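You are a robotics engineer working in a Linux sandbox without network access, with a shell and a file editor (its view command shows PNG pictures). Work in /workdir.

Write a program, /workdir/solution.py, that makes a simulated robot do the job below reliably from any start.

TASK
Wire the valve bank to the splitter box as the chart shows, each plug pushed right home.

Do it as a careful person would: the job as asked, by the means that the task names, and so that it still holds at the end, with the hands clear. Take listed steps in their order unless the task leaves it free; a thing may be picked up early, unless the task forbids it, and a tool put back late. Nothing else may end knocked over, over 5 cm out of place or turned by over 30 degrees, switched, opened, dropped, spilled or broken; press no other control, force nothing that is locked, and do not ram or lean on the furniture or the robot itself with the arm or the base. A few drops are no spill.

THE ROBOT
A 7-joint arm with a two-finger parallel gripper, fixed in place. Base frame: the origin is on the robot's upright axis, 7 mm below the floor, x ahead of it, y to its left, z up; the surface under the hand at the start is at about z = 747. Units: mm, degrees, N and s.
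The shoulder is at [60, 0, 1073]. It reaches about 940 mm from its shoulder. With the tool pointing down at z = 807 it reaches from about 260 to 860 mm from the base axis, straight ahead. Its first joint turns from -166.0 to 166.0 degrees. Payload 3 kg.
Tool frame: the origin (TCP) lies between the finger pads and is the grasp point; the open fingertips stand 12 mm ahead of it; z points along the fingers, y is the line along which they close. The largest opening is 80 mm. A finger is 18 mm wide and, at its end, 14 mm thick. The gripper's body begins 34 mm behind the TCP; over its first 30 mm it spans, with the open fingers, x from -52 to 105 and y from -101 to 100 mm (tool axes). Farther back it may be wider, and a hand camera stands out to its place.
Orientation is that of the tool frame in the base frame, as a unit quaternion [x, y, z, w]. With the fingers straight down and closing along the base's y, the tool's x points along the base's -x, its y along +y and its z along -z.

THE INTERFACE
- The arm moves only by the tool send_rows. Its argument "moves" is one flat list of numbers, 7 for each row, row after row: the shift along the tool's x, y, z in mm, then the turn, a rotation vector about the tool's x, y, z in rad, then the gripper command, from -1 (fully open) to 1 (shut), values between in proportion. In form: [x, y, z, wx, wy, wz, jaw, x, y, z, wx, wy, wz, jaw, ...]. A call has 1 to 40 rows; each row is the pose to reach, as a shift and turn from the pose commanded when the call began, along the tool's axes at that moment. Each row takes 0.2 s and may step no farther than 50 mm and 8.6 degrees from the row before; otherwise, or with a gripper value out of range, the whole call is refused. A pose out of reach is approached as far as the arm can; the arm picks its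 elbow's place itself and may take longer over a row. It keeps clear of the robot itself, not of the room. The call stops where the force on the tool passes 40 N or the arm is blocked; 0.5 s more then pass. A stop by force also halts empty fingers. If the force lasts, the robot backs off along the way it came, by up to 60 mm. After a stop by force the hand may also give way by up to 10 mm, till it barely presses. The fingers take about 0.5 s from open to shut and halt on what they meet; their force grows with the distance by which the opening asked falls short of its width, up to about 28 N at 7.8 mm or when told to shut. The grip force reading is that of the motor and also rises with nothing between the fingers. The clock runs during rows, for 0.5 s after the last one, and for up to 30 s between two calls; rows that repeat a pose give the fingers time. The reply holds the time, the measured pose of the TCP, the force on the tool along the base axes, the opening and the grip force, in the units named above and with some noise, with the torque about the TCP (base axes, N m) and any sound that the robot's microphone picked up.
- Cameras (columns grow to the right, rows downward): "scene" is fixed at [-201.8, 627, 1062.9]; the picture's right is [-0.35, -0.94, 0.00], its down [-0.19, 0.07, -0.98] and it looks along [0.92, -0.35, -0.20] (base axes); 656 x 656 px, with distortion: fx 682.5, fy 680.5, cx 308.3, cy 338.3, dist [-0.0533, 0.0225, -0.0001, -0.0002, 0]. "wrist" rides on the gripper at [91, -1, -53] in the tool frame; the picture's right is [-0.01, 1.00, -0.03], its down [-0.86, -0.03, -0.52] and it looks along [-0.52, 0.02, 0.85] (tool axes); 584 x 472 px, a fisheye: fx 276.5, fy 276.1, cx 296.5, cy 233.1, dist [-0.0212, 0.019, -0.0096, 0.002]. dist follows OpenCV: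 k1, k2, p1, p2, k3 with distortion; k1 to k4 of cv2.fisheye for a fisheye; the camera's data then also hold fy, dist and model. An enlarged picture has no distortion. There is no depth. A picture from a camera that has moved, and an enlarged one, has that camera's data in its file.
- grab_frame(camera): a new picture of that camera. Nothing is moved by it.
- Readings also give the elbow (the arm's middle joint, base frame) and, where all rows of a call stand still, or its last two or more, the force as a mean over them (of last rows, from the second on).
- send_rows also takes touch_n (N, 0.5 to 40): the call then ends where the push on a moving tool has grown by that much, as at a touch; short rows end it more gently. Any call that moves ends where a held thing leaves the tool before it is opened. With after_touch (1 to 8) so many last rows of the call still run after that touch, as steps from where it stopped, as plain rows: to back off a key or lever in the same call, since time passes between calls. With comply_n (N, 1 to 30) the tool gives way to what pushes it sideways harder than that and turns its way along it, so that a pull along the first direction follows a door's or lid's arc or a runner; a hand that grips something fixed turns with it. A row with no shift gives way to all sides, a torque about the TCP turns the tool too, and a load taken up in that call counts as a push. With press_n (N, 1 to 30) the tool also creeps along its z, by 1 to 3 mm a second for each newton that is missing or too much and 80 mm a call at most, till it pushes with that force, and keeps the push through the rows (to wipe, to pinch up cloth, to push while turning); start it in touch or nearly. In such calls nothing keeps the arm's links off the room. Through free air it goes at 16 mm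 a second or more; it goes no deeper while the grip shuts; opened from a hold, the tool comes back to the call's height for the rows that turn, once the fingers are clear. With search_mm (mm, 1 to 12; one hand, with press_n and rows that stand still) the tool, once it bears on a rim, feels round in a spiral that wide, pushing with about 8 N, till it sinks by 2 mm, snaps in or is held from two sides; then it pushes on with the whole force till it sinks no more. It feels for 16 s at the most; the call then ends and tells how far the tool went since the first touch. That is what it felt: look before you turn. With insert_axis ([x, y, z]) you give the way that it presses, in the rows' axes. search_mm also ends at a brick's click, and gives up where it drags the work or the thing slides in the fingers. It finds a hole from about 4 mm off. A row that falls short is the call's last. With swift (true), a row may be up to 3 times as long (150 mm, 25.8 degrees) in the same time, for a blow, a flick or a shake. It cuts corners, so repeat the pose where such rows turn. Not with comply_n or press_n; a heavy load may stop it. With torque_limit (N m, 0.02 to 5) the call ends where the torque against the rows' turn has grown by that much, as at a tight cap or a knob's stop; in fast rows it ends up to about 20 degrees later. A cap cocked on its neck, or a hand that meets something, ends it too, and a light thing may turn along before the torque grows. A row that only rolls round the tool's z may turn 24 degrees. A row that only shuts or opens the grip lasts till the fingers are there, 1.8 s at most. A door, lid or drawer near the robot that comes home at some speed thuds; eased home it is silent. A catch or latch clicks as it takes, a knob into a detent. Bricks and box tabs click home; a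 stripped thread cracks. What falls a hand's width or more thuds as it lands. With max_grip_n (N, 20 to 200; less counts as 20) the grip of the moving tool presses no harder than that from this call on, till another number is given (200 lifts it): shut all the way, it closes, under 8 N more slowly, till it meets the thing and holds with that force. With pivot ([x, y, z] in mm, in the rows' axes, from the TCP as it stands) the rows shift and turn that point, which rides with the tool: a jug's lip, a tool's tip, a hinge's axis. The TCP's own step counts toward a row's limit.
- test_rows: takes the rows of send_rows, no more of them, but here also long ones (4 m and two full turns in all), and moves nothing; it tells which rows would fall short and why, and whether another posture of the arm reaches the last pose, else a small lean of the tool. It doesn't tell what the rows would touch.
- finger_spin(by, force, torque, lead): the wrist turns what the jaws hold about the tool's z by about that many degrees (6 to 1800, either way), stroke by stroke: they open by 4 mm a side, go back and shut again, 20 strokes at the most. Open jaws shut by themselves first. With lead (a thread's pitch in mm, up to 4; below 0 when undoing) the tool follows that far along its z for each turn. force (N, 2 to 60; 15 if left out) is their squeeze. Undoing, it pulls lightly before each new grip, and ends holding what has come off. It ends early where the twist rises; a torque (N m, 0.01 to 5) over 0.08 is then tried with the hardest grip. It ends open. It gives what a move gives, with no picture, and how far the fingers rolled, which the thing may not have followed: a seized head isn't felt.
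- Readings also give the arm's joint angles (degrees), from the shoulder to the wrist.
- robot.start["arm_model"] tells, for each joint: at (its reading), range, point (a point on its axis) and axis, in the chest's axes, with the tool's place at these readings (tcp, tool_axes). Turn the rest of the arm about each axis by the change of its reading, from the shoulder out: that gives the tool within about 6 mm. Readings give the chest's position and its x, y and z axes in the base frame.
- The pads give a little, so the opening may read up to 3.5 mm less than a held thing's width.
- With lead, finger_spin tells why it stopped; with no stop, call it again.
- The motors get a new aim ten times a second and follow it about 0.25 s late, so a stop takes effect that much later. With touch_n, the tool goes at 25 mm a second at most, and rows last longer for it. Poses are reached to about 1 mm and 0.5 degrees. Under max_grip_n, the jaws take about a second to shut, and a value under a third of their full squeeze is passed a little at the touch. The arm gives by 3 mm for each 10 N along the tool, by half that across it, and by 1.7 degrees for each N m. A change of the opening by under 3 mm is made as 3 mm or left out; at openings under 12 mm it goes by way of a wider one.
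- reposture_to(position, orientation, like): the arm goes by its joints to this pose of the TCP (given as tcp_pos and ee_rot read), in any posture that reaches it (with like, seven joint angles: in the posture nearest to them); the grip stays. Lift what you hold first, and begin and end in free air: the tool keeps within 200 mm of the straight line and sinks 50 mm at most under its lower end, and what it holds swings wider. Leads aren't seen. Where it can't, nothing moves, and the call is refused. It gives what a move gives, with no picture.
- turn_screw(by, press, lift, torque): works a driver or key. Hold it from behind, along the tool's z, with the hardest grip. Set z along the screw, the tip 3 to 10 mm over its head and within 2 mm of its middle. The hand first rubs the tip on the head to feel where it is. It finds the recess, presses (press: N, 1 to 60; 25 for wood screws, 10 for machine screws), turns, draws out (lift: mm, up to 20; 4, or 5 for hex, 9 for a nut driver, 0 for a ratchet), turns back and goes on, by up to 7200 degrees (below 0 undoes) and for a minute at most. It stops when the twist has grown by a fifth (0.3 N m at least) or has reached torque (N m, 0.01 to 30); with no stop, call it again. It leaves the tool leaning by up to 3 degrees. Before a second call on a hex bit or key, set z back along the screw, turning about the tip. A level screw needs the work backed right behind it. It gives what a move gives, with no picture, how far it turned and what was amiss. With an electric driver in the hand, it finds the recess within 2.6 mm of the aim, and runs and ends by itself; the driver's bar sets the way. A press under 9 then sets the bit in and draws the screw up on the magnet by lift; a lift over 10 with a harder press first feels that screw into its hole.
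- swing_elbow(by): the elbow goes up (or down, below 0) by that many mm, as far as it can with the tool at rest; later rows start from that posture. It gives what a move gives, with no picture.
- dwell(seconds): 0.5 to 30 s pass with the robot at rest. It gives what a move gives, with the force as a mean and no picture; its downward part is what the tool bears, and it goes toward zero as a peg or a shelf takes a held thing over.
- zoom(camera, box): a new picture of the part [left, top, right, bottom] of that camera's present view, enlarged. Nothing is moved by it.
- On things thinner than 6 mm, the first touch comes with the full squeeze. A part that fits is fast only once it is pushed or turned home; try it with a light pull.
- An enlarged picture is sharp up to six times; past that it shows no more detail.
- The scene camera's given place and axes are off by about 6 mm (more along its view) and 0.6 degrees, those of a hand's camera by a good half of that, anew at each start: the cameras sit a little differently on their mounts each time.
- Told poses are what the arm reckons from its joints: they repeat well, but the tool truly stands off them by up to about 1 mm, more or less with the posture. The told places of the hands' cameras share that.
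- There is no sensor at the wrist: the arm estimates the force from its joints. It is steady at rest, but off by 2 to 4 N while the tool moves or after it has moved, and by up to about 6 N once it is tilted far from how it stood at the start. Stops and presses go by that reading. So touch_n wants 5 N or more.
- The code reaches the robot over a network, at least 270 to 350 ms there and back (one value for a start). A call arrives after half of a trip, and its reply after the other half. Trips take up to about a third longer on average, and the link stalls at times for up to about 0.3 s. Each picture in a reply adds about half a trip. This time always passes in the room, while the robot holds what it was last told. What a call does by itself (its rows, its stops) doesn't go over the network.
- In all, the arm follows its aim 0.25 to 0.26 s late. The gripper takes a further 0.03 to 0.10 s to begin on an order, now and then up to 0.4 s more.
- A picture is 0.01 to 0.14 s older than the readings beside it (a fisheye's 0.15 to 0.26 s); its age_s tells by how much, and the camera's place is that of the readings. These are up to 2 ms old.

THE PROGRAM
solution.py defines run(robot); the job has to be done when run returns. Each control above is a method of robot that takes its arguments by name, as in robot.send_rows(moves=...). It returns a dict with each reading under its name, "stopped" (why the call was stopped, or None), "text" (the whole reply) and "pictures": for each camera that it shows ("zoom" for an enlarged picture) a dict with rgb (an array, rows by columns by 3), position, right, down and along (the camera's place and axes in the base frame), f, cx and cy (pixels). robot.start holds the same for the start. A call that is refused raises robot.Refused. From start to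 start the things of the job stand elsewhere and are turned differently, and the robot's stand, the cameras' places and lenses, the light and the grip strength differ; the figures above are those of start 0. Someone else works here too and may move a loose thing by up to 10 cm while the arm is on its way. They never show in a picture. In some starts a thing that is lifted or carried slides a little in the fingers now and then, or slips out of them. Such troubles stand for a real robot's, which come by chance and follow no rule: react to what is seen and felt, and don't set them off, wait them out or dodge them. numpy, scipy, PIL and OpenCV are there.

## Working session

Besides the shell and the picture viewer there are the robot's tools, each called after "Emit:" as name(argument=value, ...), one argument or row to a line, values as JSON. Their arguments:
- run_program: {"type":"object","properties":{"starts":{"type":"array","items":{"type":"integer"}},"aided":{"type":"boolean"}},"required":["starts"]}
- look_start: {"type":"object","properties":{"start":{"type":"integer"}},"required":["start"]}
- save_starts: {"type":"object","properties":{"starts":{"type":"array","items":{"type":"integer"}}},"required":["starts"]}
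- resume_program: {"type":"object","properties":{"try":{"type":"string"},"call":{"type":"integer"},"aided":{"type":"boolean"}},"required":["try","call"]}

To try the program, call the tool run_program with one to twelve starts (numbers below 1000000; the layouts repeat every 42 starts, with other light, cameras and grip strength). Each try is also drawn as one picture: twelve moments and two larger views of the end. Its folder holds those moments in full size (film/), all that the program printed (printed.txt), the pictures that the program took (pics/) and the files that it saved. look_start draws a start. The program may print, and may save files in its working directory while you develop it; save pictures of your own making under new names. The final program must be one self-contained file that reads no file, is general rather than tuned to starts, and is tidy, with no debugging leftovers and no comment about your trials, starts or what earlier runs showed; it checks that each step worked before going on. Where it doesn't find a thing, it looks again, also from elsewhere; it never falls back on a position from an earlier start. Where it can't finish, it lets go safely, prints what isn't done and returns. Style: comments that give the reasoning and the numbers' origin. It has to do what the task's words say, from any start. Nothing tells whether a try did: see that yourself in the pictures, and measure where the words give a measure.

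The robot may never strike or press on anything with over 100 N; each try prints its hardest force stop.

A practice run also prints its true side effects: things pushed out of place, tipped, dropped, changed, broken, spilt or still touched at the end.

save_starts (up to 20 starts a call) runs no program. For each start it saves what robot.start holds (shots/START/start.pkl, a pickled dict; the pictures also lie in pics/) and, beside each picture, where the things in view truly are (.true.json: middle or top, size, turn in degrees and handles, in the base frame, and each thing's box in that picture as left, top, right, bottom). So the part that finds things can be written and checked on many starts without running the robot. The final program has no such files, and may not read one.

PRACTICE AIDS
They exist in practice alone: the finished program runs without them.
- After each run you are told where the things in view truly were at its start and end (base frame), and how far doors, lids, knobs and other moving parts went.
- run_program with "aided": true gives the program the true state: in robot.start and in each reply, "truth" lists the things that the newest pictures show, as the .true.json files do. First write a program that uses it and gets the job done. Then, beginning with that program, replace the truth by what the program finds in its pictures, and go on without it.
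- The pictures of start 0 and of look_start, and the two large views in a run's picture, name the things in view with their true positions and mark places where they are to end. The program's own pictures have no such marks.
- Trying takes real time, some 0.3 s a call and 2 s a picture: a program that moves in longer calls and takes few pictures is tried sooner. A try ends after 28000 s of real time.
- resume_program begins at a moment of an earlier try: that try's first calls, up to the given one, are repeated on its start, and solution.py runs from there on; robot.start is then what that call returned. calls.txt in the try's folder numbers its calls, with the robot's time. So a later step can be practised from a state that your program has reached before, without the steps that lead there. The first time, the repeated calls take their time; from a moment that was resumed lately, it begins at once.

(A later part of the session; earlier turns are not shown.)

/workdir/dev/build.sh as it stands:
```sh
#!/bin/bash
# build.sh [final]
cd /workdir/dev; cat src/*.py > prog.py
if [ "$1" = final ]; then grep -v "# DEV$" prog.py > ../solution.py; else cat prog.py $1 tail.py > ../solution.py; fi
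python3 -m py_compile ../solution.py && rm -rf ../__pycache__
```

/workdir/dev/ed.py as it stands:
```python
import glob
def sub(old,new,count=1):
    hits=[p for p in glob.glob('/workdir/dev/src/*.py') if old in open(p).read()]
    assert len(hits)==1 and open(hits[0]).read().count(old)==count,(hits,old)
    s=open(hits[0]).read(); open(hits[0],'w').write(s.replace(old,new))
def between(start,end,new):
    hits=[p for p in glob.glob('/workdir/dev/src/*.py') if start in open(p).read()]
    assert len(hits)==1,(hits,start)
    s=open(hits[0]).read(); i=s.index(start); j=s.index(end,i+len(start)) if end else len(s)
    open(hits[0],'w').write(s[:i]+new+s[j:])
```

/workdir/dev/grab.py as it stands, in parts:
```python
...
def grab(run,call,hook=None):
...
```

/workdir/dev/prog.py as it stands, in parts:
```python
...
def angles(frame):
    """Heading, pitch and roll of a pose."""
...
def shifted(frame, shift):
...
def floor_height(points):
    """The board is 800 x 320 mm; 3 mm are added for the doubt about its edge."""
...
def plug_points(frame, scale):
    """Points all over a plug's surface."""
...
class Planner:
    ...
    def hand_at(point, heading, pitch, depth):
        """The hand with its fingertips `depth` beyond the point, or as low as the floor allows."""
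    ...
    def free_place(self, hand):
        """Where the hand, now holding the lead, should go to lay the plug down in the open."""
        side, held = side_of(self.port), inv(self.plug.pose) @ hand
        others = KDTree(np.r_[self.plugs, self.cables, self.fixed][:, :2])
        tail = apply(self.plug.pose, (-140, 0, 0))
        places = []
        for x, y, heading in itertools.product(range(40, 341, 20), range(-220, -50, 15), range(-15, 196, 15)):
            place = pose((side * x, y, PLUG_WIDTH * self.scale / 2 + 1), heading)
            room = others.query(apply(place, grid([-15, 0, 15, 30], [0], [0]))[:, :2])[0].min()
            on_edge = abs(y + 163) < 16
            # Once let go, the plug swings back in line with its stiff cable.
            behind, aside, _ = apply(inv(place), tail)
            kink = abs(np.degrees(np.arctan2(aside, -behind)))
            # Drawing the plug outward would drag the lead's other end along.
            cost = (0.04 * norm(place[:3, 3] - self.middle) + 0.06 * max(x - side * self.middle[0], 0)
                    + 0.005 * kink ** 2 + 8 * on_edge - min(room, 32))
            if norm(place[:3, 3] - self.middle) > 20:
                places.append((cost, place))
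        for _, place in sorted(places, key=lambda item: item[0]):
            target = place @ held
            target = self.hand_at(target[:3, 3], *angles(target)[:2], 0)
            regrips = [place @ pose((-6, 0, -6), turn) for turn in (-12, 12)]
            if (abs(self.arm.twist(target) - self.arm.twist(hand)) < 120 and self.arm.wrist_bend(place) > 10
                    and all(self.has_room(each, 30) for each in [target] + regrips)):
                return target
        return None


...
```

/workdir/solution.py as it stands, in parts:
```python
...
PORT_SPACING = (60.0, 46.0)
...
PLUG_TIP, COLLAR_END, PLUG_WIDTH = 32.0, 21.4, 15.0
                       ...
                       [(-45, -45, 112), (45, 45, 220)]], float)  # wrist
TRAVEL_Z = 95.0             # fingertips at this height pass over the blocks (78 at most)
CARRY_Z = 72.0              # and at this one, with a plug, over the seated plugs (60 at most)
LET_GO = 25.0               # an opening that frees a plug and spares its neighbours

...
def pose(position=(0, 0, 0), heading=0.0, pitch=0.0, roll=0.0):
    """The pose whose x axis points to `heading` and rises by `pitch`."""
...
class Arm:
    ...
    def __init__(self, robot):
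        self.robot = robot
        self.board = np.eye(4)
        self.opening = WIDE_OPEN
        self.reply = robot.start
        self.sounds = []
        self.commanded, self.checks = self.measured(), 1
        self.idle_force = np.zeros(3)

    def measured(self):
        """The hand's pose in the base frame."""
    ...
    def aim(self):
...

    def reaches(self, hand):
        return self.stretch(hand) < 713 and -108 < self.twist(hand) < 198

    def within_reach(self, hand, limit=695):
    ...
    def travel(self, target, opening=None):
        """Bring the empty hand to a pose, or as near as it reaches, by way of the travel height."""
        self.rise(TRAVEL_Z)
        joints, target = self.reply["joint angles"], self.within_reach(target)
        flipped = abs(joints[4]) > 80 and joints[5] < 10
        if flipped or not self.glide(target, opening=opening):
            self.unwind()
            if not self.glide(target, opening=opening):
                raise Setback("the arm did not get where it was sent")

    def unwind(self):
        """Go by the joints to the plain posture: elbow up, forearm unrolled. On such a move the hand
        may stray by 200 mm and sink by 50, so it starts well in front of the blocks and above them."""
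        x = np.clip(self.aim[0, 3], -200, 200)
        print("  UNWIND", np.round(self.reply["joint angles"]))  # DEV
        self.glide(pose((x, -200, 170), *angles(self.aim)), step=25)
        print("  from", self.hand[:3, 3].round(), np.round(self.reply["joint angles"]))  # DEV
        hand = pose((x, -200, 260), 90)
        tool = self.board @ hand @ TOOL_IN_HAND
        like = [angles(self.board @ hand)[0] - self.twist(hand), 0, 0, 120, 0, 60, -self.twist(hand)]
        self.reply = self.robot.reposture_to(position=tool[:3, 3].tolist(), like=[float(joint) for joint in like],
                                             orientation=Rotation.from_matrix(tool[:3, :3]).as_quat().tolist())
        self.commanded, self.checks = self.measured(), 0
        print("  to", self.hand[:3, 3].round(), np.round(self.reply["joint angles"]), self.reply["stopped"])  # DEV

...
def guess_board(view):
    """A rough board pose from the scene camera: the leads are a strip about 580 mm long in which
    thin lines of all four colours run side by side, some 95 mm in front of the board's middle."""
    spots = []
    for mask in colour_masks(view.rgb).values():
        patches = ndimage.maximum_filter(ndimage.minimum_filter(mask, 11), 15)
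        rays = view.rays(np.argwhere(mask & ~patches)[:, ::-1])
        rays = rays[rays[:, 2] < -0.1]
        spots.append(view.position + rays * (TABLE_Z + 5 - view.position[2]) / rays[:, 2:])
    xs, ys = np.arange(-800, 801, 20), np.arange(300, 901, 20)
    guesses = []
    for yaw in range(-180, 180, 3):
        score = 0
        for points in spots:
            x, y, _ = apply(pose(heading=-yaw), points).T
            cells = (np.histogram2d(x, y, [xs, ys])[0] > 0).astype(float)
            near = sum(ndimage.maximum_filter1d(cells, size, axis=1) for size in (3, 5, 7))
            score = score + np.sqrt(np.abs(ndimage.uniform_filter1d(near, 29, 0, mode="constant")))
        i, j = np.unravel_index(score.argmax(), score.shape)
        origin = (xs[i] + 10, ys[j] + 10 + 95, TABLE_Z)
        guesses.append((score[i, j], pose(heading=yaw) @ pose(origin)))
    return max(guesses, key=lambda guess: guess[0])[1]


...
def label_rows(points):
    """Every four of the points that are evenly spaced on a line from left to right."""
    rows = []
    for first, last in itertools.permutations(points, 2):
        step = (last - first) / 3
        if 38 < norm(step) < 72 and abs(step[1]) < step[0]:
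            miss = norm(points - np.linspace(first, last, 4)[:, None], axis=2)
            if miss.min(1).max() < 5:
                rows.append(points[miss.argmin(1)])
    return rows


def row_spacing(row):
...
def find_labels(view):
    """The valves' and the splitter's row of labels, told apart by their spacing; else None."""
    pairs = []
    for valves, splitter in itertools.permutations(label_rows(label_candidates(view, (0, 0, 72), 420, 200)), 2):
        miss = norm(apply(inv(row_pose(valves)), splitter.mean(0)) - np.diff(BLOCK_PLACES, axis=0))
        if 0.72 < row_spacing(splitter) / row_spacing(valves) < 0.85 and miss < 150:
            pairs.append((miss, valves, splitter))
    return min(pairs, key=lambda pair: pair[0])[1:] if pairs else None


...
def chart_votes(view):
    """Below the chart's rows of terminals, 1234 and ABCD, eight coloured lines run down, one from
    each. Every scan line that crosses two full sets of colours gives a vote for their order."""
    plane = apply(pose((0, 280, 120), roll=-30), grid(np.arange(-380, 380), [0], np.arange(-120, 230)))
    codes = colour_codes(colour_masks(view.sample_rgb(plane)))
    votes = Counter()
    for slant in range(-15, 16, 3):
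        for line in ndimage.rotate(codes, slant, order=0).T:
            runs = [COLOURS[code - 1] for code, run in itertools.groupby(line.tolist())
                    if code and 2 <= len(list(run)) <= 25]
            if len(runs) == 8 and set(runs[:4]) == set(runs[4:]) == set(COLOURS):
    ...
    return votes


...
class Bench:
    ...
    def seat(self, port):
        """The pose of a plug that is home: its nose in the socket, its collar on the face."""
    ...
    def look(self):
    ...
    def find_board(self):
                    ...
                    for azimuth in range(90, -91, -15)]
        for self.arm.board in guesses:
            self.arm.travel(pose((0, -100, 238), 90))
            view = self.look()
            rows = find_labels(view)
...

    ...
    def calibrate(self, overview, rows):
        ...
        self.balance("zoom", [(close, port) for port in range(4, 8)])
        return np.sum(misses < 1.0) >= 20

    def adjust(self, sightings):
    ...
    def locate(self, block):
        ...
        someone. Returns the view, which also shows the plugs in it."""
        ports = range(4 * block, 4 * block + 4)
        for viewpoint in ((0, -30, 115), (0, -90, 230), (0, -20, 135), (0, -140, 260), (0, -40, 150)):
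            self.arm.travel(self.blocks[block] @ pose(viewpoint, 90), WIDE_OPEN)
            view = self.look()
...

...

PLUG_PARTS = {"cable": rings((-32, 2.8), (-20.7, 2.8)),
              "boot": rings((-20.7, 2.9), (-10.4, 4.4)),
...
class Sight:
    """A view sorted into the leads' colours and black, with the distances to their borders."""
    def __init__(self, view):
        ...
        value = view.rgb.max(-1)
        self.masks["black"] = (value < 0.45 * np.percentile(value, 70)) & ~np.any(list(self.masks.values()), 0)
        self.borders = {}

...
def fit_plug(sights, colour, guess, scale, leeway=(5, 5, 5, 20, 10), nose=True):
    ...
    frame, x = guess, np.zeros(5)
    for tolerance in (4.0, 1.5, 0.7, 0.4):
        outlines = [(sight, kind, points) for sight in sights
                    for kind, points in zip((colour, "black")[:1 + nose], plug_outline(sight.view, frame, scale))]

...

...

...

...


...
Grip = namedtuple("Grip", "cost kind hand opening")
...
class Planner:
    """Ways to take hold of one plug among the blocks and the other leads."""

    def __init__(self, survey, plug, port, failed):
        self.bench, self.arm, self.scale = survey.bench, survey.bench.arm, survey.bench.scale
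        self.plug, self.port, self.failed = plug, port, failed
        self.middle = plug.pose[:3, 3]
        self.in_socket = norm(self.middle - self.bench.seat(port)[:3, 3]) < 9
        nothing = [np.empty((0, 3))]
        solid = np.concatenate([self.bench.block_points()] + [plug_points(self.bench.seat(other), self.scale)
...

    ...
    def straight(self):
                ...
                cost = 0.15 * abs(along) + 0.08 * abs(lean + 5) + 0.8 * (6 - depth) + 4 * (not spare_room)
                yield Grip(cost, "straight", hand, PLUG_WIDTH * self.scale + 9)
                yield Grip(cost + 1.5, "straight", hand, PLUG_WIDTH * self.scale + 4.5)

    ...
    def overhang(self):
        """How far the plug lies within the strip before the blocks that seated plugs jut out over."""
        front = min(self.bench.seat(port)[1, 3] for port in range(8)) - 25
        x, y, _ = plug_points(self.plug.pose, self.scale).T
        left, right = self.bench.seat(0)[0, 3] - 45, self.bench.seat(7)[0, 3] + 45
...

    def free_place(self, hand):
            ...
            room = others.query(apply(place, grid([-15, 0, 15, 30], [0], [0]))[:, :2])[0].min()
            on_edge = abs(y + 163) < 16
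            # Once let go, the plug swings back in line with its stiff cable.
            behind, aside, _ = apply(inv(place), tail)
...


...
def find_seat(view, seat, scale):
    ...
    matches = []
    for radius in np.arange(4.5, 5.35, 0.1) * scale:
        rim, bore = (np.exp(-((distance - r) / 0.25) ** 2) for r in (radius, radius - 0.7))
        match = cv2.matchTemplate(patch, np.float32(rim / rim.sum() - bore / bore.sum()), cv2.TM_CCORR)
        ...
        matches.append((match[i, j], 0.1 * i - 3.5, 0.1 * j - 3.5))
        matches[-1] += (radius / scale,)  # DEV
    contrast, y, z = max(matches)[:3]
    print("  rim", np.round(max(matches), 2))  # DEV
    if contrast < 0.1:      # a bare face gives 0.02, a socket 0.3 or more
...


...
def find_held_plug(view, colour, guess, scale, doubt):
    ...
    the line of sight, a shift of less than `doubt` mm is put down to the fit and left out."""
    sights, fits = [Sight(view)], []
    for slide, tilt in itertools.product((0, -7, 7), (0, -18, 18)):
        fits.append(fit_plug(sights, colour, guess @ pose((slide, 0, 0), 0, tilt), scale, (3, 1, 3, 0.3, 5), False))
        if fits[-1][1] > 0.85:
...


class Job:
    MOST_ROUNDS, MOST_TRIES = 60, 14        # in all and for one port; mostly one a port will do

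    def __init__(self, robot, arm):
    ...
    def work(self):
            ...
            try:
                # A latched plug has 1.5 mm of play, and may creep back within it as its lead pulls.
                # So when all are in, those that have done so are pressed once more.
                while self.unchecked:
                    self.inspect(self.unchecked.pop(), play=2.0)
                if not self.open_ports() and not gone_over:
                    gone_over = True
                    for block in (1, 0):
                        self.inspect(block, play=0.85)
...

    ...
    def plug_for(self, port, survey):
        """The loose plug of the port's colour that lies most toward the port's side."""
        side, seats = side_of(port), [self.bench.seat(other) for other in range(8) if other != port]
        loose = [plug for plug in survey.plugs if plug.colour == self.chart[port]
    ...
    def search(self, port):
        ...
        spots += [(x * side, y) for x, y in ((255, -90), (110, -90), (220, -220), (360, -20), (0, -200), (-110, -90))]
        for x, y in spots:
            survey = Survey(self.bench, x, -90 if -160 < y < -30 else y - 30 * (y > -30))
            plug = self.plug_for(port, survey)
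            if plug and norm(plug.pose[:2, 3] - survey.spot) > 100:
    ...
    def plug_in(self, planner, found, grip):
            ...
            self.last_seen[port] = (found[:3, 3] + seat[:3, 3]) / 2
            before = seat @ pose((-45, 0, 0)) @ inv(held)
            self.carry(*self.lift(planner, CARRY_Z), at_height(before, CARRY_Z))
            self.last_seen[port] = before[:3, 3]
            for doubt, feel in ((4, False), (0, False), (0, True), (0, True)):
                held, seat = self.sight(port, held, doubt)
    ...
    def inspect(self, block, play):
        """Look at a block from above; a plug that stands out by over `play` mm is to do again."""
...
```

View /workdir/runs/025_start56/film.png

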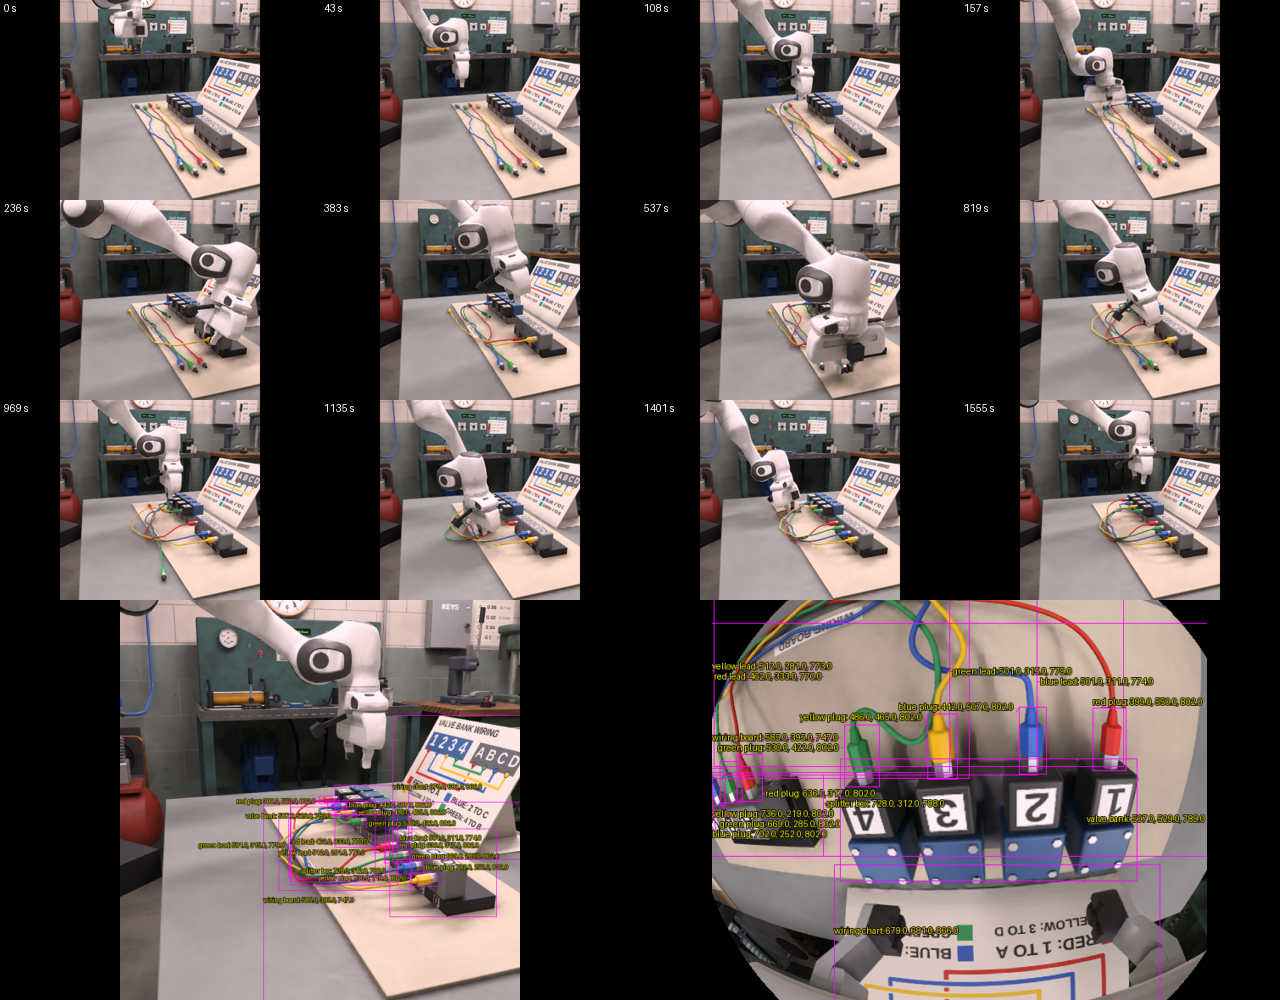

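```bash
cd /workdir/dev; cat pl.py; ls; cat off.py 2>/dev/null | head -60
```

```text
from replay import *
import types,time
def restore(m,s):
    arm=m.Arm.__new__(m.Arm); arm.board=s['board']
    b=m.Bench.__new__(m.Bench); b.arm=arm; b.blocks=s['blocks']; b.seated=s['seated']; b.scale=s['scale']
    return types.SimpleNamespace(bench=b,plugs=[m.Plug(*p) for p in s['plugs']],cables=s['cables'],spot=s['spot'])
def loose(S):
    return [p for p in S.plugs if all(np.linalg.norm((p.pose-S.bench.seat(o))[:3,3])>14 for o in S.bench.seated)]
CH=['red','blue','yellow','green','red','green','blue','yellow']
def picture(m,S,grips=()):
    x=S.spot[0]; im=np.full((620,760,3),255,np.uint8); f=lambda P:np.c_[(P[:,0]-x+190)*2,(50-P[:,1])*2].round().astype(np.int32)
    for b,bx in zip(S.bench.blocks,m.BLOCK_BOXES):
        for box in bx*S.bench.scale: cv2.polylines(im,[cv2.convexHull(f(m.apply(b,m.grid(*box.T).reshape(-1,3))))],True,(0,0,0),1)
    C=dict(red=(255,0,0),green=(0,160,0),blue=(0,0,255),yellow=(220,180,0))
    for c,P in S.cables.items():
        for q,z in zip(f(P),P[:,2]): cv2.circle(im,tuple(q.tolist()),1+int(max(z,0)/15),C[c],-1)
    for c,fr in S.plugs:
        for n,p in m.PLUG_PARTS.items(): cv2.polylines(im,[cv2.convexHull(f(m.apply(fr,p*S.bench.scale)))],True,C[c],2)
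    for g in grips:
        for b in np.r_[m.HAND_BOXES[[0,3,4]],m.finger_boxes(g.opening)[[0,3]]]: cv2.polylines(im,[cv2.convexHull(f(m.apply(g.hand,m.grid(*b.T).reshape(-1,3))))],True,(120,120,120),1)
    return im
if __name__=='__main__':
    m=module(); ims=[]
    for a in sys.argv[1:]:
        run,call,col=a.split(':'); s=min(pickle.load(open(f'cache/{run}.pkl','rb'))[0],key=lambda s:abs(s['call']-int(call))); S=restore(m,s)
        p=[p for p in loose(S) if p.colour[0]==col][0]; P=m.Planner(S,p,CH.index(p.colour,4*(S.spot[0]>0)),[]); t=time.time(); g=P.grip()
        print(a,p.pose[:3,3],g and (g.kind,round(g.cost,1),(np.linalg.inv(p.pose)@g.hand)[:3,3],m.angles(g.hand),g.opening),round(time.time()-t,1))
        G=[g] if g else []
        if g and g.kind=='pinch': G.append(g._replace(hand=P.free_place(g.hand)))
        ims.append(picture(m,S,G))
    mont(ims,'/tmp/m.png',min(len(ims),3),600)
base.py
brief.py
build.sh
cache
data.py
e.py
ed.py
grab.py
held.pkl
insp.py
jl.py
lab.py
layouts.py
mont.py
moved.py
odd.py
pl.py
prog.py
pushes.py
replay.py
shot.py
shots.py
src
src_v1
src_v2
src_v3
src_v4
state.py
t2.py
t3.py
t4.py
t5.py
t6.py
t7.py
t8.py
t_ba.py
t_coarse.py
tail.py
torq.py
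vis.py
```

```bash
cd /workdir/dev; cat replay.py; cat grab.py | head -50; ls cache | head -40
```

```text
import sys, pickle, glob, importlib.util, numpy as np, cv2
sys.path.insert(0,'/workdir/dev')
from mont import mont
np.set_printoptions(precision=2,suppress=True,linewidth=200)
def load(run):
    d=f'/workdir/runs/{run}'; L=pickle.load(open(d+'/log.pkl','rb'))
    files=sorted(glob.glob(d+'/pics/*.png'),key=lambda f:int(f.split('/')[-1].split('_')[0]))
    for n,k,r in L:
        for cam,p in r.get('pictures',{}).items():
            f=next(f for f in files if f.endswith(cam+'.png')); files.remove(f); p['file']=f
            p['rgb']=cv2.imread(f)[...,::-1].copy()
    return L
class End(BaseException): pass
class Fake:
    class Refused(Exception): pass
    def __init__(s,L,stop=None): s.L=L; s.i=0; s.start=L[0][2]; s.stop=stop or len(L)
    def __getattr__(s,name):
        def g(**k):
            s.i+=1
            if s.i>=s.stop or s.L[s.i][0]!=name: raise End(f'{s.i} {name}')
            return s.L[s.i][2]
        return g
def module(path='/workdir/dev/prog.py'):
    sp=importlib.util.spec_from_file_location('prog',path); m=importlib.util.module_from_spec(sp); sys.modules['prog']=m; sp.loader.exec_module(m); return m
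def truth(L,name):
    for n,k,r in L:
        for t in r.get('truth',[]):
            if t['name']==name: return t
def true_plugs(m,board,scale,replies):
    out={}
    for r in replies:
        for t in r.get('truth',[]):
            if 'plug' in t['name']:
                out[(t['name'],)+tuple(t['centre'])]=(t['name'].split()[0],np.linalg.inv(board)@m.pose(t['centre'],t['yaw']+90,t['tilt']-90)@m.pose((-5.5*scale,0,0)))
    return list(out.values())
COL=dict(red=(255,0,255),green=(0,255,0),blue=(0,255,255),yellow=(255,255,255))
def draw(m,view,plugs=(),scale=1,boxes=(),pts=(),k=2):
    im=cv2.resize(np.clip(view.rgb,0,255).astype(np.uint8),None,fx=k,fy=k,interpolation=cv2.INTER_CUBIC)
    f=lambda P:np.round(np.clip((view.project(P)+.5)*k-.5,-1e4,1e4)).astype(int)
    for c,fr in plugs:
        for P in m.plug_outline(view,fr,scale):
            for q in f(m.apply(fr,P)): cv2.circle(im,tuple(q.tolist()),1,COL[c],-1)
    for b in boxes:
        C=m.grid(*b.T).reshape(-1,3)
        for a in C:
            for c in C:
                if (a!=c).sum()==1: cv2.polylines(im,[f(np.linspace(a,c,20)).astype(np.int32)],False,(255,0,255),1)
    for P in pts:
        for q in f(P): cv2.circle(im,tuple(q.tolist()),1,(0,255,255),-1)
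    return im
def plan(m,S,x,grips=()):
    im=np.full((560,680,3),255,np.uint8); f=lambda P:np.c_[(P[:,0]-x+170)*2,(50-P[:,1])*2].round().astype(np.int32)
    for b in S.bench.blocks: q=f(b); cv2.rectangle(im,tuple(q[0].tolist()),tuple(q[1].tolist()),(0,0,0),1)
    P=np.concatenate(list(S.cables.values())); P=P[np.argsort(P[:,2])]
    C=cv2.applyColorMap(np.clip((P[:,2]+10)*6,0,255).astype(np.uint8)[:,None],cv2.COLORMAP_JET)[:,0,::-1]
    for q,c in zip(f(P),C): cv2.circle(im,tuple(q.tolist()),2,c.tolist(),-1)
    for c,fr in S.plugs:
        for n,p in m.PLUG_PARTS.items(): cv2.polylines(im,[cv2.convexHull(f(m.apply(fr,p*S.bench.scale)))],True,dict(red=(255,0,0),green=(0,160,0),blue=(0,0,255),yellow=(220,180,0))[c],2)
    for g in grips:
        for b in np.r_[m.HAND_BOXES[[0,3,4]],m.finger_boxes(g.opening)[[0,3]]]: cv2.polylines(im,[cv2.convexHull(f(m.apply(g.hand,m.grid(*b.T).reshape(-1,3))))],True,(120,120,120),1)
    return im
"""grab(run, call): replay with the run's own program up to the call; returns module, job, last survey"""
from replay import *
def grab(run,call,hook=None):
    m=module(f'/workdir/runs/{run}/solution.py'); m.print=lambda *a:None; L=load(run); R=Fake(L,call+1 if call else None); S=[]
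    if hook: hook(m)
    init=m.Survey.__init__
    def i(self,*a):
        init(self,*a); b=self.bench
        S.append(dict(call=R.i,plugs=[tuple(p) for p in self.plugs],cables=self.cables,blocks=list(b.blocks),seated=set(b.seated),scale=b.scale,board=b.arm.board,spot=self.spot))
    m.Survey.__init__=i
    try: job=m.Job(R,m.Arm(R)); job.work()
    except End as x: pass
    return m,job,S,R
if __name__=='__main__':
    for run in sys.argv[1:]:
        H=[]
        def hook(m):
            f=m.find_held_plug
            def g(view,colour,guess,scale):
                r=f(view,colour,guess,scale); H.append(('held',dict(view.__dict__,rgb=view.rgb.astype(np.float16)),colour,guess,scale,r)); return r
            m.find_held_plug=g
            d=m.Job.depth
            def dd(self,held,seat):
                H.append(('depth',held,seat,self.arm.hand,self.arm.push(seat),'snap' in ' '.join(self.arm.sounds))); return d(self,held,seat)
            m.Job.depth=dd
            t=m.Job.take
            def tt(self,grip): H.append(('take',)); return t(self,grip)
            m.Job.take=tt
        m,job,S,R=grab(run,0,hook); print(run,R.i,len(R.L),len(S),flush=True)
        pickle.dump((S,H),open(f'/workdir/dev/cache/{run}.pkl','wb'))
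016_start1.pkl
016_start10.pkl
016_start12.pkl
016_start13.pkl
016_start17.pkl
016_start18.pkl
016_start24.pkl
016_start5.pkl
019_start12.pkl
019_start20.pkl
019_start22.pkl
019_start25.pkl
```

```bash
cd /workdir/dev; cat > g2.py <<'E'
from grab import *
for run in sys.argv[1:]:
    m,job,S,R=grab(run,0); print(run,R.i,len(R.L),len(S),flush=True)
    pickle.dump((S,[]),open(f'/workdir/dev/cache/{run}.pkl','wb'))
E
(timeout 550 python3 g2.py 025_start56 &  timeout 550 python3 g2.py 025_start187; wait)
cat > e.py <<'E'
from ed import *
sub('''            target = place @ held
            target = self.hand_at(target[:3, 3], *angles(target)[:2], 0)
''','''            # A plug that was taken steeply is set down still tilted, as the hand can't lean at will.
            heading, pitch, _ = angles(place @ held)
            target = self.hand_at((place @ held)[:3, 3], heading, np.clip(pitch, -40, 15), 0)
            plug = plug_points(target @ inv(held), self.scale)
            target = shifted(target, (0, 0, np.max(floor_height(plug) - plug[:, 2], initial=0)))
''')
E
python3 e.py; ./build.sh; python3 pl.py 025_start56:153:g 025_start56:166:r 025_start56:234:r 025_start56:279:g 025_start56:488:y 025_start187:416:y
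```

```text
025_start187 658 660 26
025_start56 803 805 37
025_start56:153:g [-118.49  -59.14   21.51] ('pinch', 12.0, array([ 3.65,  0.  , -4.76]), array([95.97, -0.  ,  0.  ]), np.float64(20.2922122295667)) 2.8
025_start56:166:r [150.2  -32.37  14.5 ] ('pinch', 14.9, array([-18.76,   0.  ,  -4.75]), array([109.13,  15.  ,   0.  ]), np.float64(20.2922122295667)) 2.2
025_start56:234:r [137.27 -71.36  10.79] ('pinch', 13.9, array([-7.68,  0.  , -5.45]), array([101.49,  15.  ,   0.  ]), np.float64(20.29221222956673)) 2.0
025_start56:279:g [-135.6   -47.66   24.38] ('pinch', np.float64(13.5), array([-8.46,  0.  , -1.8 ]), array([107.39,  -0.  ,   0.  ]), np.float64(20.2922122295667)) 2.9
025_start56:488:y [-119.62  -62.26   37.55] ('pinch', np.float64(15.5), array([24.86,  0.  , -5.48]), array([87.63, -0.  ,  0.  ]), np.float64(20.2922122295667)) 2.4
025_start187:416:y [-122.44  -69.23   13.88] ('pinch', np.float64(19.6), array([-27.92,  -0.18,  -5.15]), array([43.79, 15.  ,  0.  ]), np.float64(12.6825458595291)) 5.2
```

View /tmp/m.png

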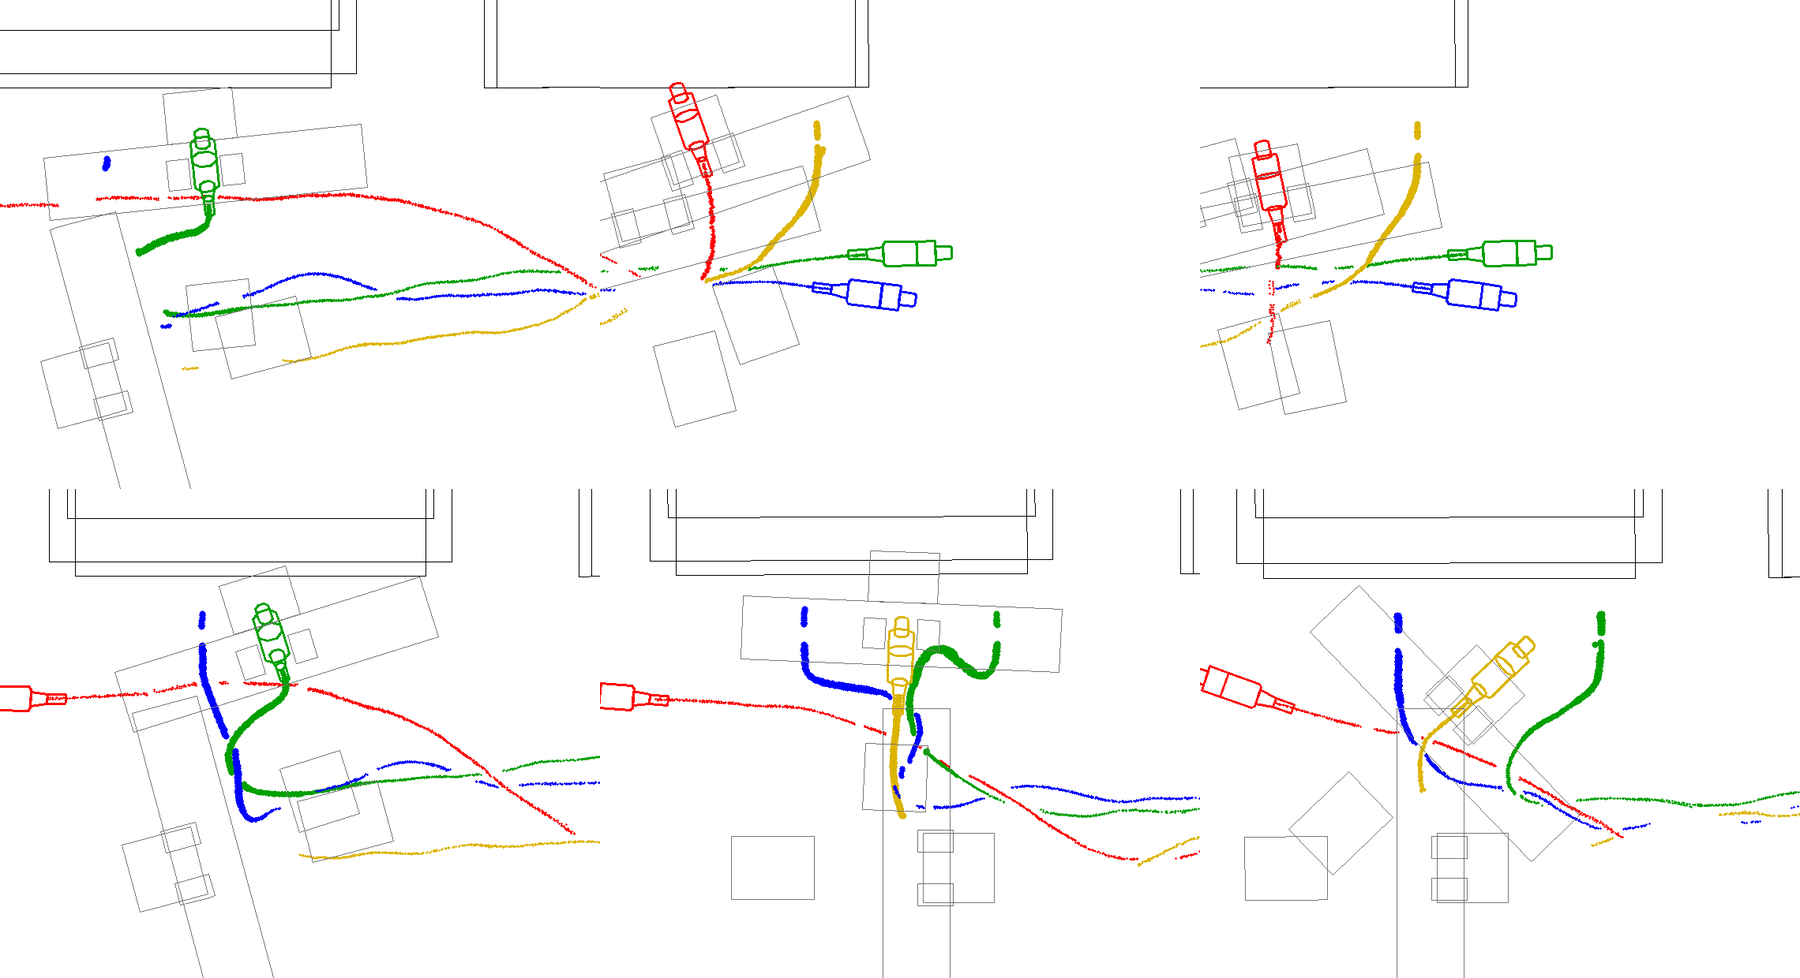

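```bash
cd /workdir/dev; cat > e.py <<'E'
from ed import *
# head
sub('''TRAVEL_Z = 95.0             # fingertips at this height pass over the blocks (78 at most)
CARRY_Z = 72.0              # and at this one, with a plug, over the seated plugs (60 at most)
''','''TRAVEL_Z = 95.0             # fingertips at this height pass over the blocks (81 high at 8 % oversize)
CARRY_Z = 72.0              # and at this one, with a plug, over the seated plugs (62)
''')
# arm
sub('''        self.sounds = []
        self.commanded, self.checks = self.measured(), 1
        self.idle_force = np.zeros(3)
''','''        self.sounds = []
        self.commanded = self.measured()
        self.checks = 1                     # how many readings `commanded` rests on
        self.idle_force = np.zeros(3)       # the force reading's bias, taken in free air
''')
sub('''    def reaches(self, hand):
''','''    def reaches(self, hand):
        """Whether the pose leaves the elbow a little bent and joint 7 some degrees off its stops."""
''')
sub('''        flipped = abs(joints[4]) > 80 and joints[5] < 10
''','''        flipped = abs(joints[4]) > 80 and joints[5] < 10        # forearm rolled over, wrist bent back
''')
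sub('''        x = np.clip(self.aim[0, 3], -200, 200)
        print("  UNWIND", np.round(self.reply["joint angles"]))  # DEV
''','''        print("  UNWIND", np.round(self.reply["joint angles"]))  # DEV
        x = np.clip(self.aim[0, 3], -200, 200)
''')
# bench
sub('''        patches = ndimage.maximum_filter(ndimage.minimum_filter(mask, 11), 15)
''','''        patches = ndimage.maximum_filter(ndimage.minimum_filter(mask, 11), 15)      # too wide for a lead
''')
sub('''    xs, ys = np.arange(-800, 801, 20), np.arange(300, 901, 20)
''','''    xs, ys = np.arange(-800, 801, 20), np.arange(300, 901, 20)      # 20 mm cells over the arm's reach
''')
sub('''    """Every four of the points that are evenly spaced on a line from left to right."""
''','''    """Every four of the points that lie evenly on a line from left to right, within a fifth of
    PORT_SPACING apart."""
''')
sub('''        if 0.72 < row_spacing(splitter) / row_spacing(valves) < 0.85 and miss < 150:
''','''        if 0.72 < row_spacing(splitter) / row_spacing(valves) < 0.85 and miss < 150:       # 46 / 60 = 0.77
''')
sub('''    each. Every scan line that crosses two full sets of colours gives a vote for their order."""
''','''    each. Every scan line that crosses two full sets of colours gives a vote for their order."""
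    # The chart stands behind the board and leans back by about 30 degrees; its plane need only be rough.
''')
sub('''        for self.arm.board in guesses:
            self.arm.travel(pose((0, -100, 238), 90))
''','''        for guess in guesses:
            self.arm.board = guess
            self.arm.travel(pose((0, -100, 238), 90))       # high enough to see both blocks
''')
sub('''        return np.sum(misses < 1.0) >= 20
''','''        return np.sum(misses < 1.0) >= 20       # 40 equations for the 14 unknowns
''')
sub('''        ports = range(4 * block, 4 * block + 4)
        for viewpoint''','''        ports = range(4 * block, 4 * block + 4)
        # The low viewpoints measure; the high ones between them find a block that has gone far.
        for viewpoint''')
sub('''        votes = Counter()
        for x, y, pitch in ((0, -80, 38)''','''        votes = Counter()
        # Leaning the hand back turns the camera up to the chart. It takes a clear majority.
        for x, y, pitch in ((0, -80, 38)''')
# leads
sub('''PLUG_PARTS = {"cable"''','''# The plug's profile at nominal size, measured in enlarged pictures.
PLUG_PARTS = {"cable"''')
sub('''        self.masks["black"] = (value < 0.45 * np.percentile(value, 70)) & ~np.any(list(self.masks.values()), 0)
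''','''        board_value = np.percentile(value, 70)      # the board fills most of the picture
        self.masks["black"] = (value < 0.45 * board_value) & ~np.any(list(self.masks.values()), 0)
''')
sub('''    for tolerance in (4.0, 1.5, 0.7, 0.4):
''','''    for tolerance in (4.0, 1.5, 0.7, 0.4):      # mm, from the guess's error down to under a pixel
''')
# plan
sub('''    """Ways to take hold of one plug among the blocks and the other leads."""
''','''    """Ways to take hold of one plug among the blocks and the other leads.

    Costs only rank the choices. They are weighted so that 12 stands for the trouble of laying the
    plug down and taking it again, 26 for raking it out first, and 100 for what is not worth trying."""
''')
sub('''[:3, 3]) < 9
        nothing''','''[:3, 3]) < 9      # the nose is 10.6 mm long
        nothing''')
sub('''                yield Grip(cost, "straight", hand, PLUG_WIDTH * self.scale + 9)
''','''                # Where there is room, 4.5 mm a side; else 2, which still covers the errors of sight and arm.
                yield Grip(cost, "straight", hand, PLUG_WIDTH * self.scale + 9)
''')
sub('''        front = min(self.bench.seat(port)[1, 3] for port in range(8)) - 25
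''','''        front = min(self.bench.seat(port)[1, 3] for port in range(8)) - 25       # where their boots end
''')
sub('''            on_edge = abs(y + 163) < 16
''','''            on_edge = abs(y + 163) < 16     # there it would tip off the board
''')
# job
sub('''        matches[-1] += (radius / scale,)  # DEV
    contrast, y, z = max(matches)[:3]
''','''    contrast, y, z = max(matches)
''')
sub('''    for radius in np.arange(4.5, 5.35, 0.1) * scale:
''','''    for radius in np.arange(4.5, 5.35, 0.1) * scale:        # the bore is a little wider than the nose's 4.1
''')
sub('''    sights, fits = [Sight(view)], []
''','''    sights, fits = [Sight(view)], []
    # Between flat pads a plug can only slide and tilt, so those are the other poses to start from.
''')
sub('''    MOST_ROUNDS, MOST_TRIES = 60, 14        # in all and for one port; mostly one a port will do
''','''    """Seats the eight plugs, a turn at a time; a turn that goes wrong is begun again from a new look."""

    MOST_ROUNDS, MOST_TRIES = 60, 14        # turns in all and for one port: ample for several slips
''')
sub('''                # A latched plug has 1.5 mm of play, and may creep back within it as its lead pulls.
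                # So when all are in, those that have done so are pressed once more.
                while self.unchecked:
                    self.inspect(self.unchecked.pop(), play=2.0)
''','''                while self.unchecked:
                    self.inspect(self.unchecked.pop(), play=2.0)
                # A latched plug has 1.5 mm of play, and may creep back within it as its lead pulls.
                # So when all are in, those that have used over half of it are pressed once more.
''')
sub('''        """The loose plug of the port's colour that lies most toward the port's side."""
''','''        """The loose plug of the port's colour that lies most toward the port's side. One that lies
        far over on the other side is kept for the other block, if that still needs it."""
''')
sub('''        for x, y in spots:
            survey =''','''        for x, y in spots:
            # From y = -90 the views take in the whole strip before the blocks.
            survey =''')
sub('''            before = seat @ pose((-45, 0, 0)) @ inv(held)
''','''            before = seat @ pose((-45, 0, 0)) @ inv(held)       # clear of the block even after a slide
''')
sub('''            for doubt, feel in ((4, False)''','''            # After a miss, the picture is trusted more; after two, the socket is felt for.
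            for doubt, feel in ((4, False)''')
E
python3 e.py; ./build.sh final; cp ../solution.py /tmp/final.py; awk 'length>118 {print FILENAME": "FNR": "length}' /tmp/final.py; grep -n " $" /tmp/final.py; python3 -m pyflakes /tmp/final.py 2>&1 | head; grep -n "print" /tmp/final.py; ./build.sh
```

```text
/tmp/final.py: 1389: 119
python3.13: No module named pyflakes
401:    """Middles of the bright, printed, label-sized rectangles in a level patch round `middle`.
1151:                print(f"Setback: {setback}")
1405:                print(f"The {self.name(port)} needs another push.")
1425:        print(f"Nothing is wired: {setback}")
1430:    print(f"Not done: {', '.join(left)}." if left else "All eight plugs are home.")
```

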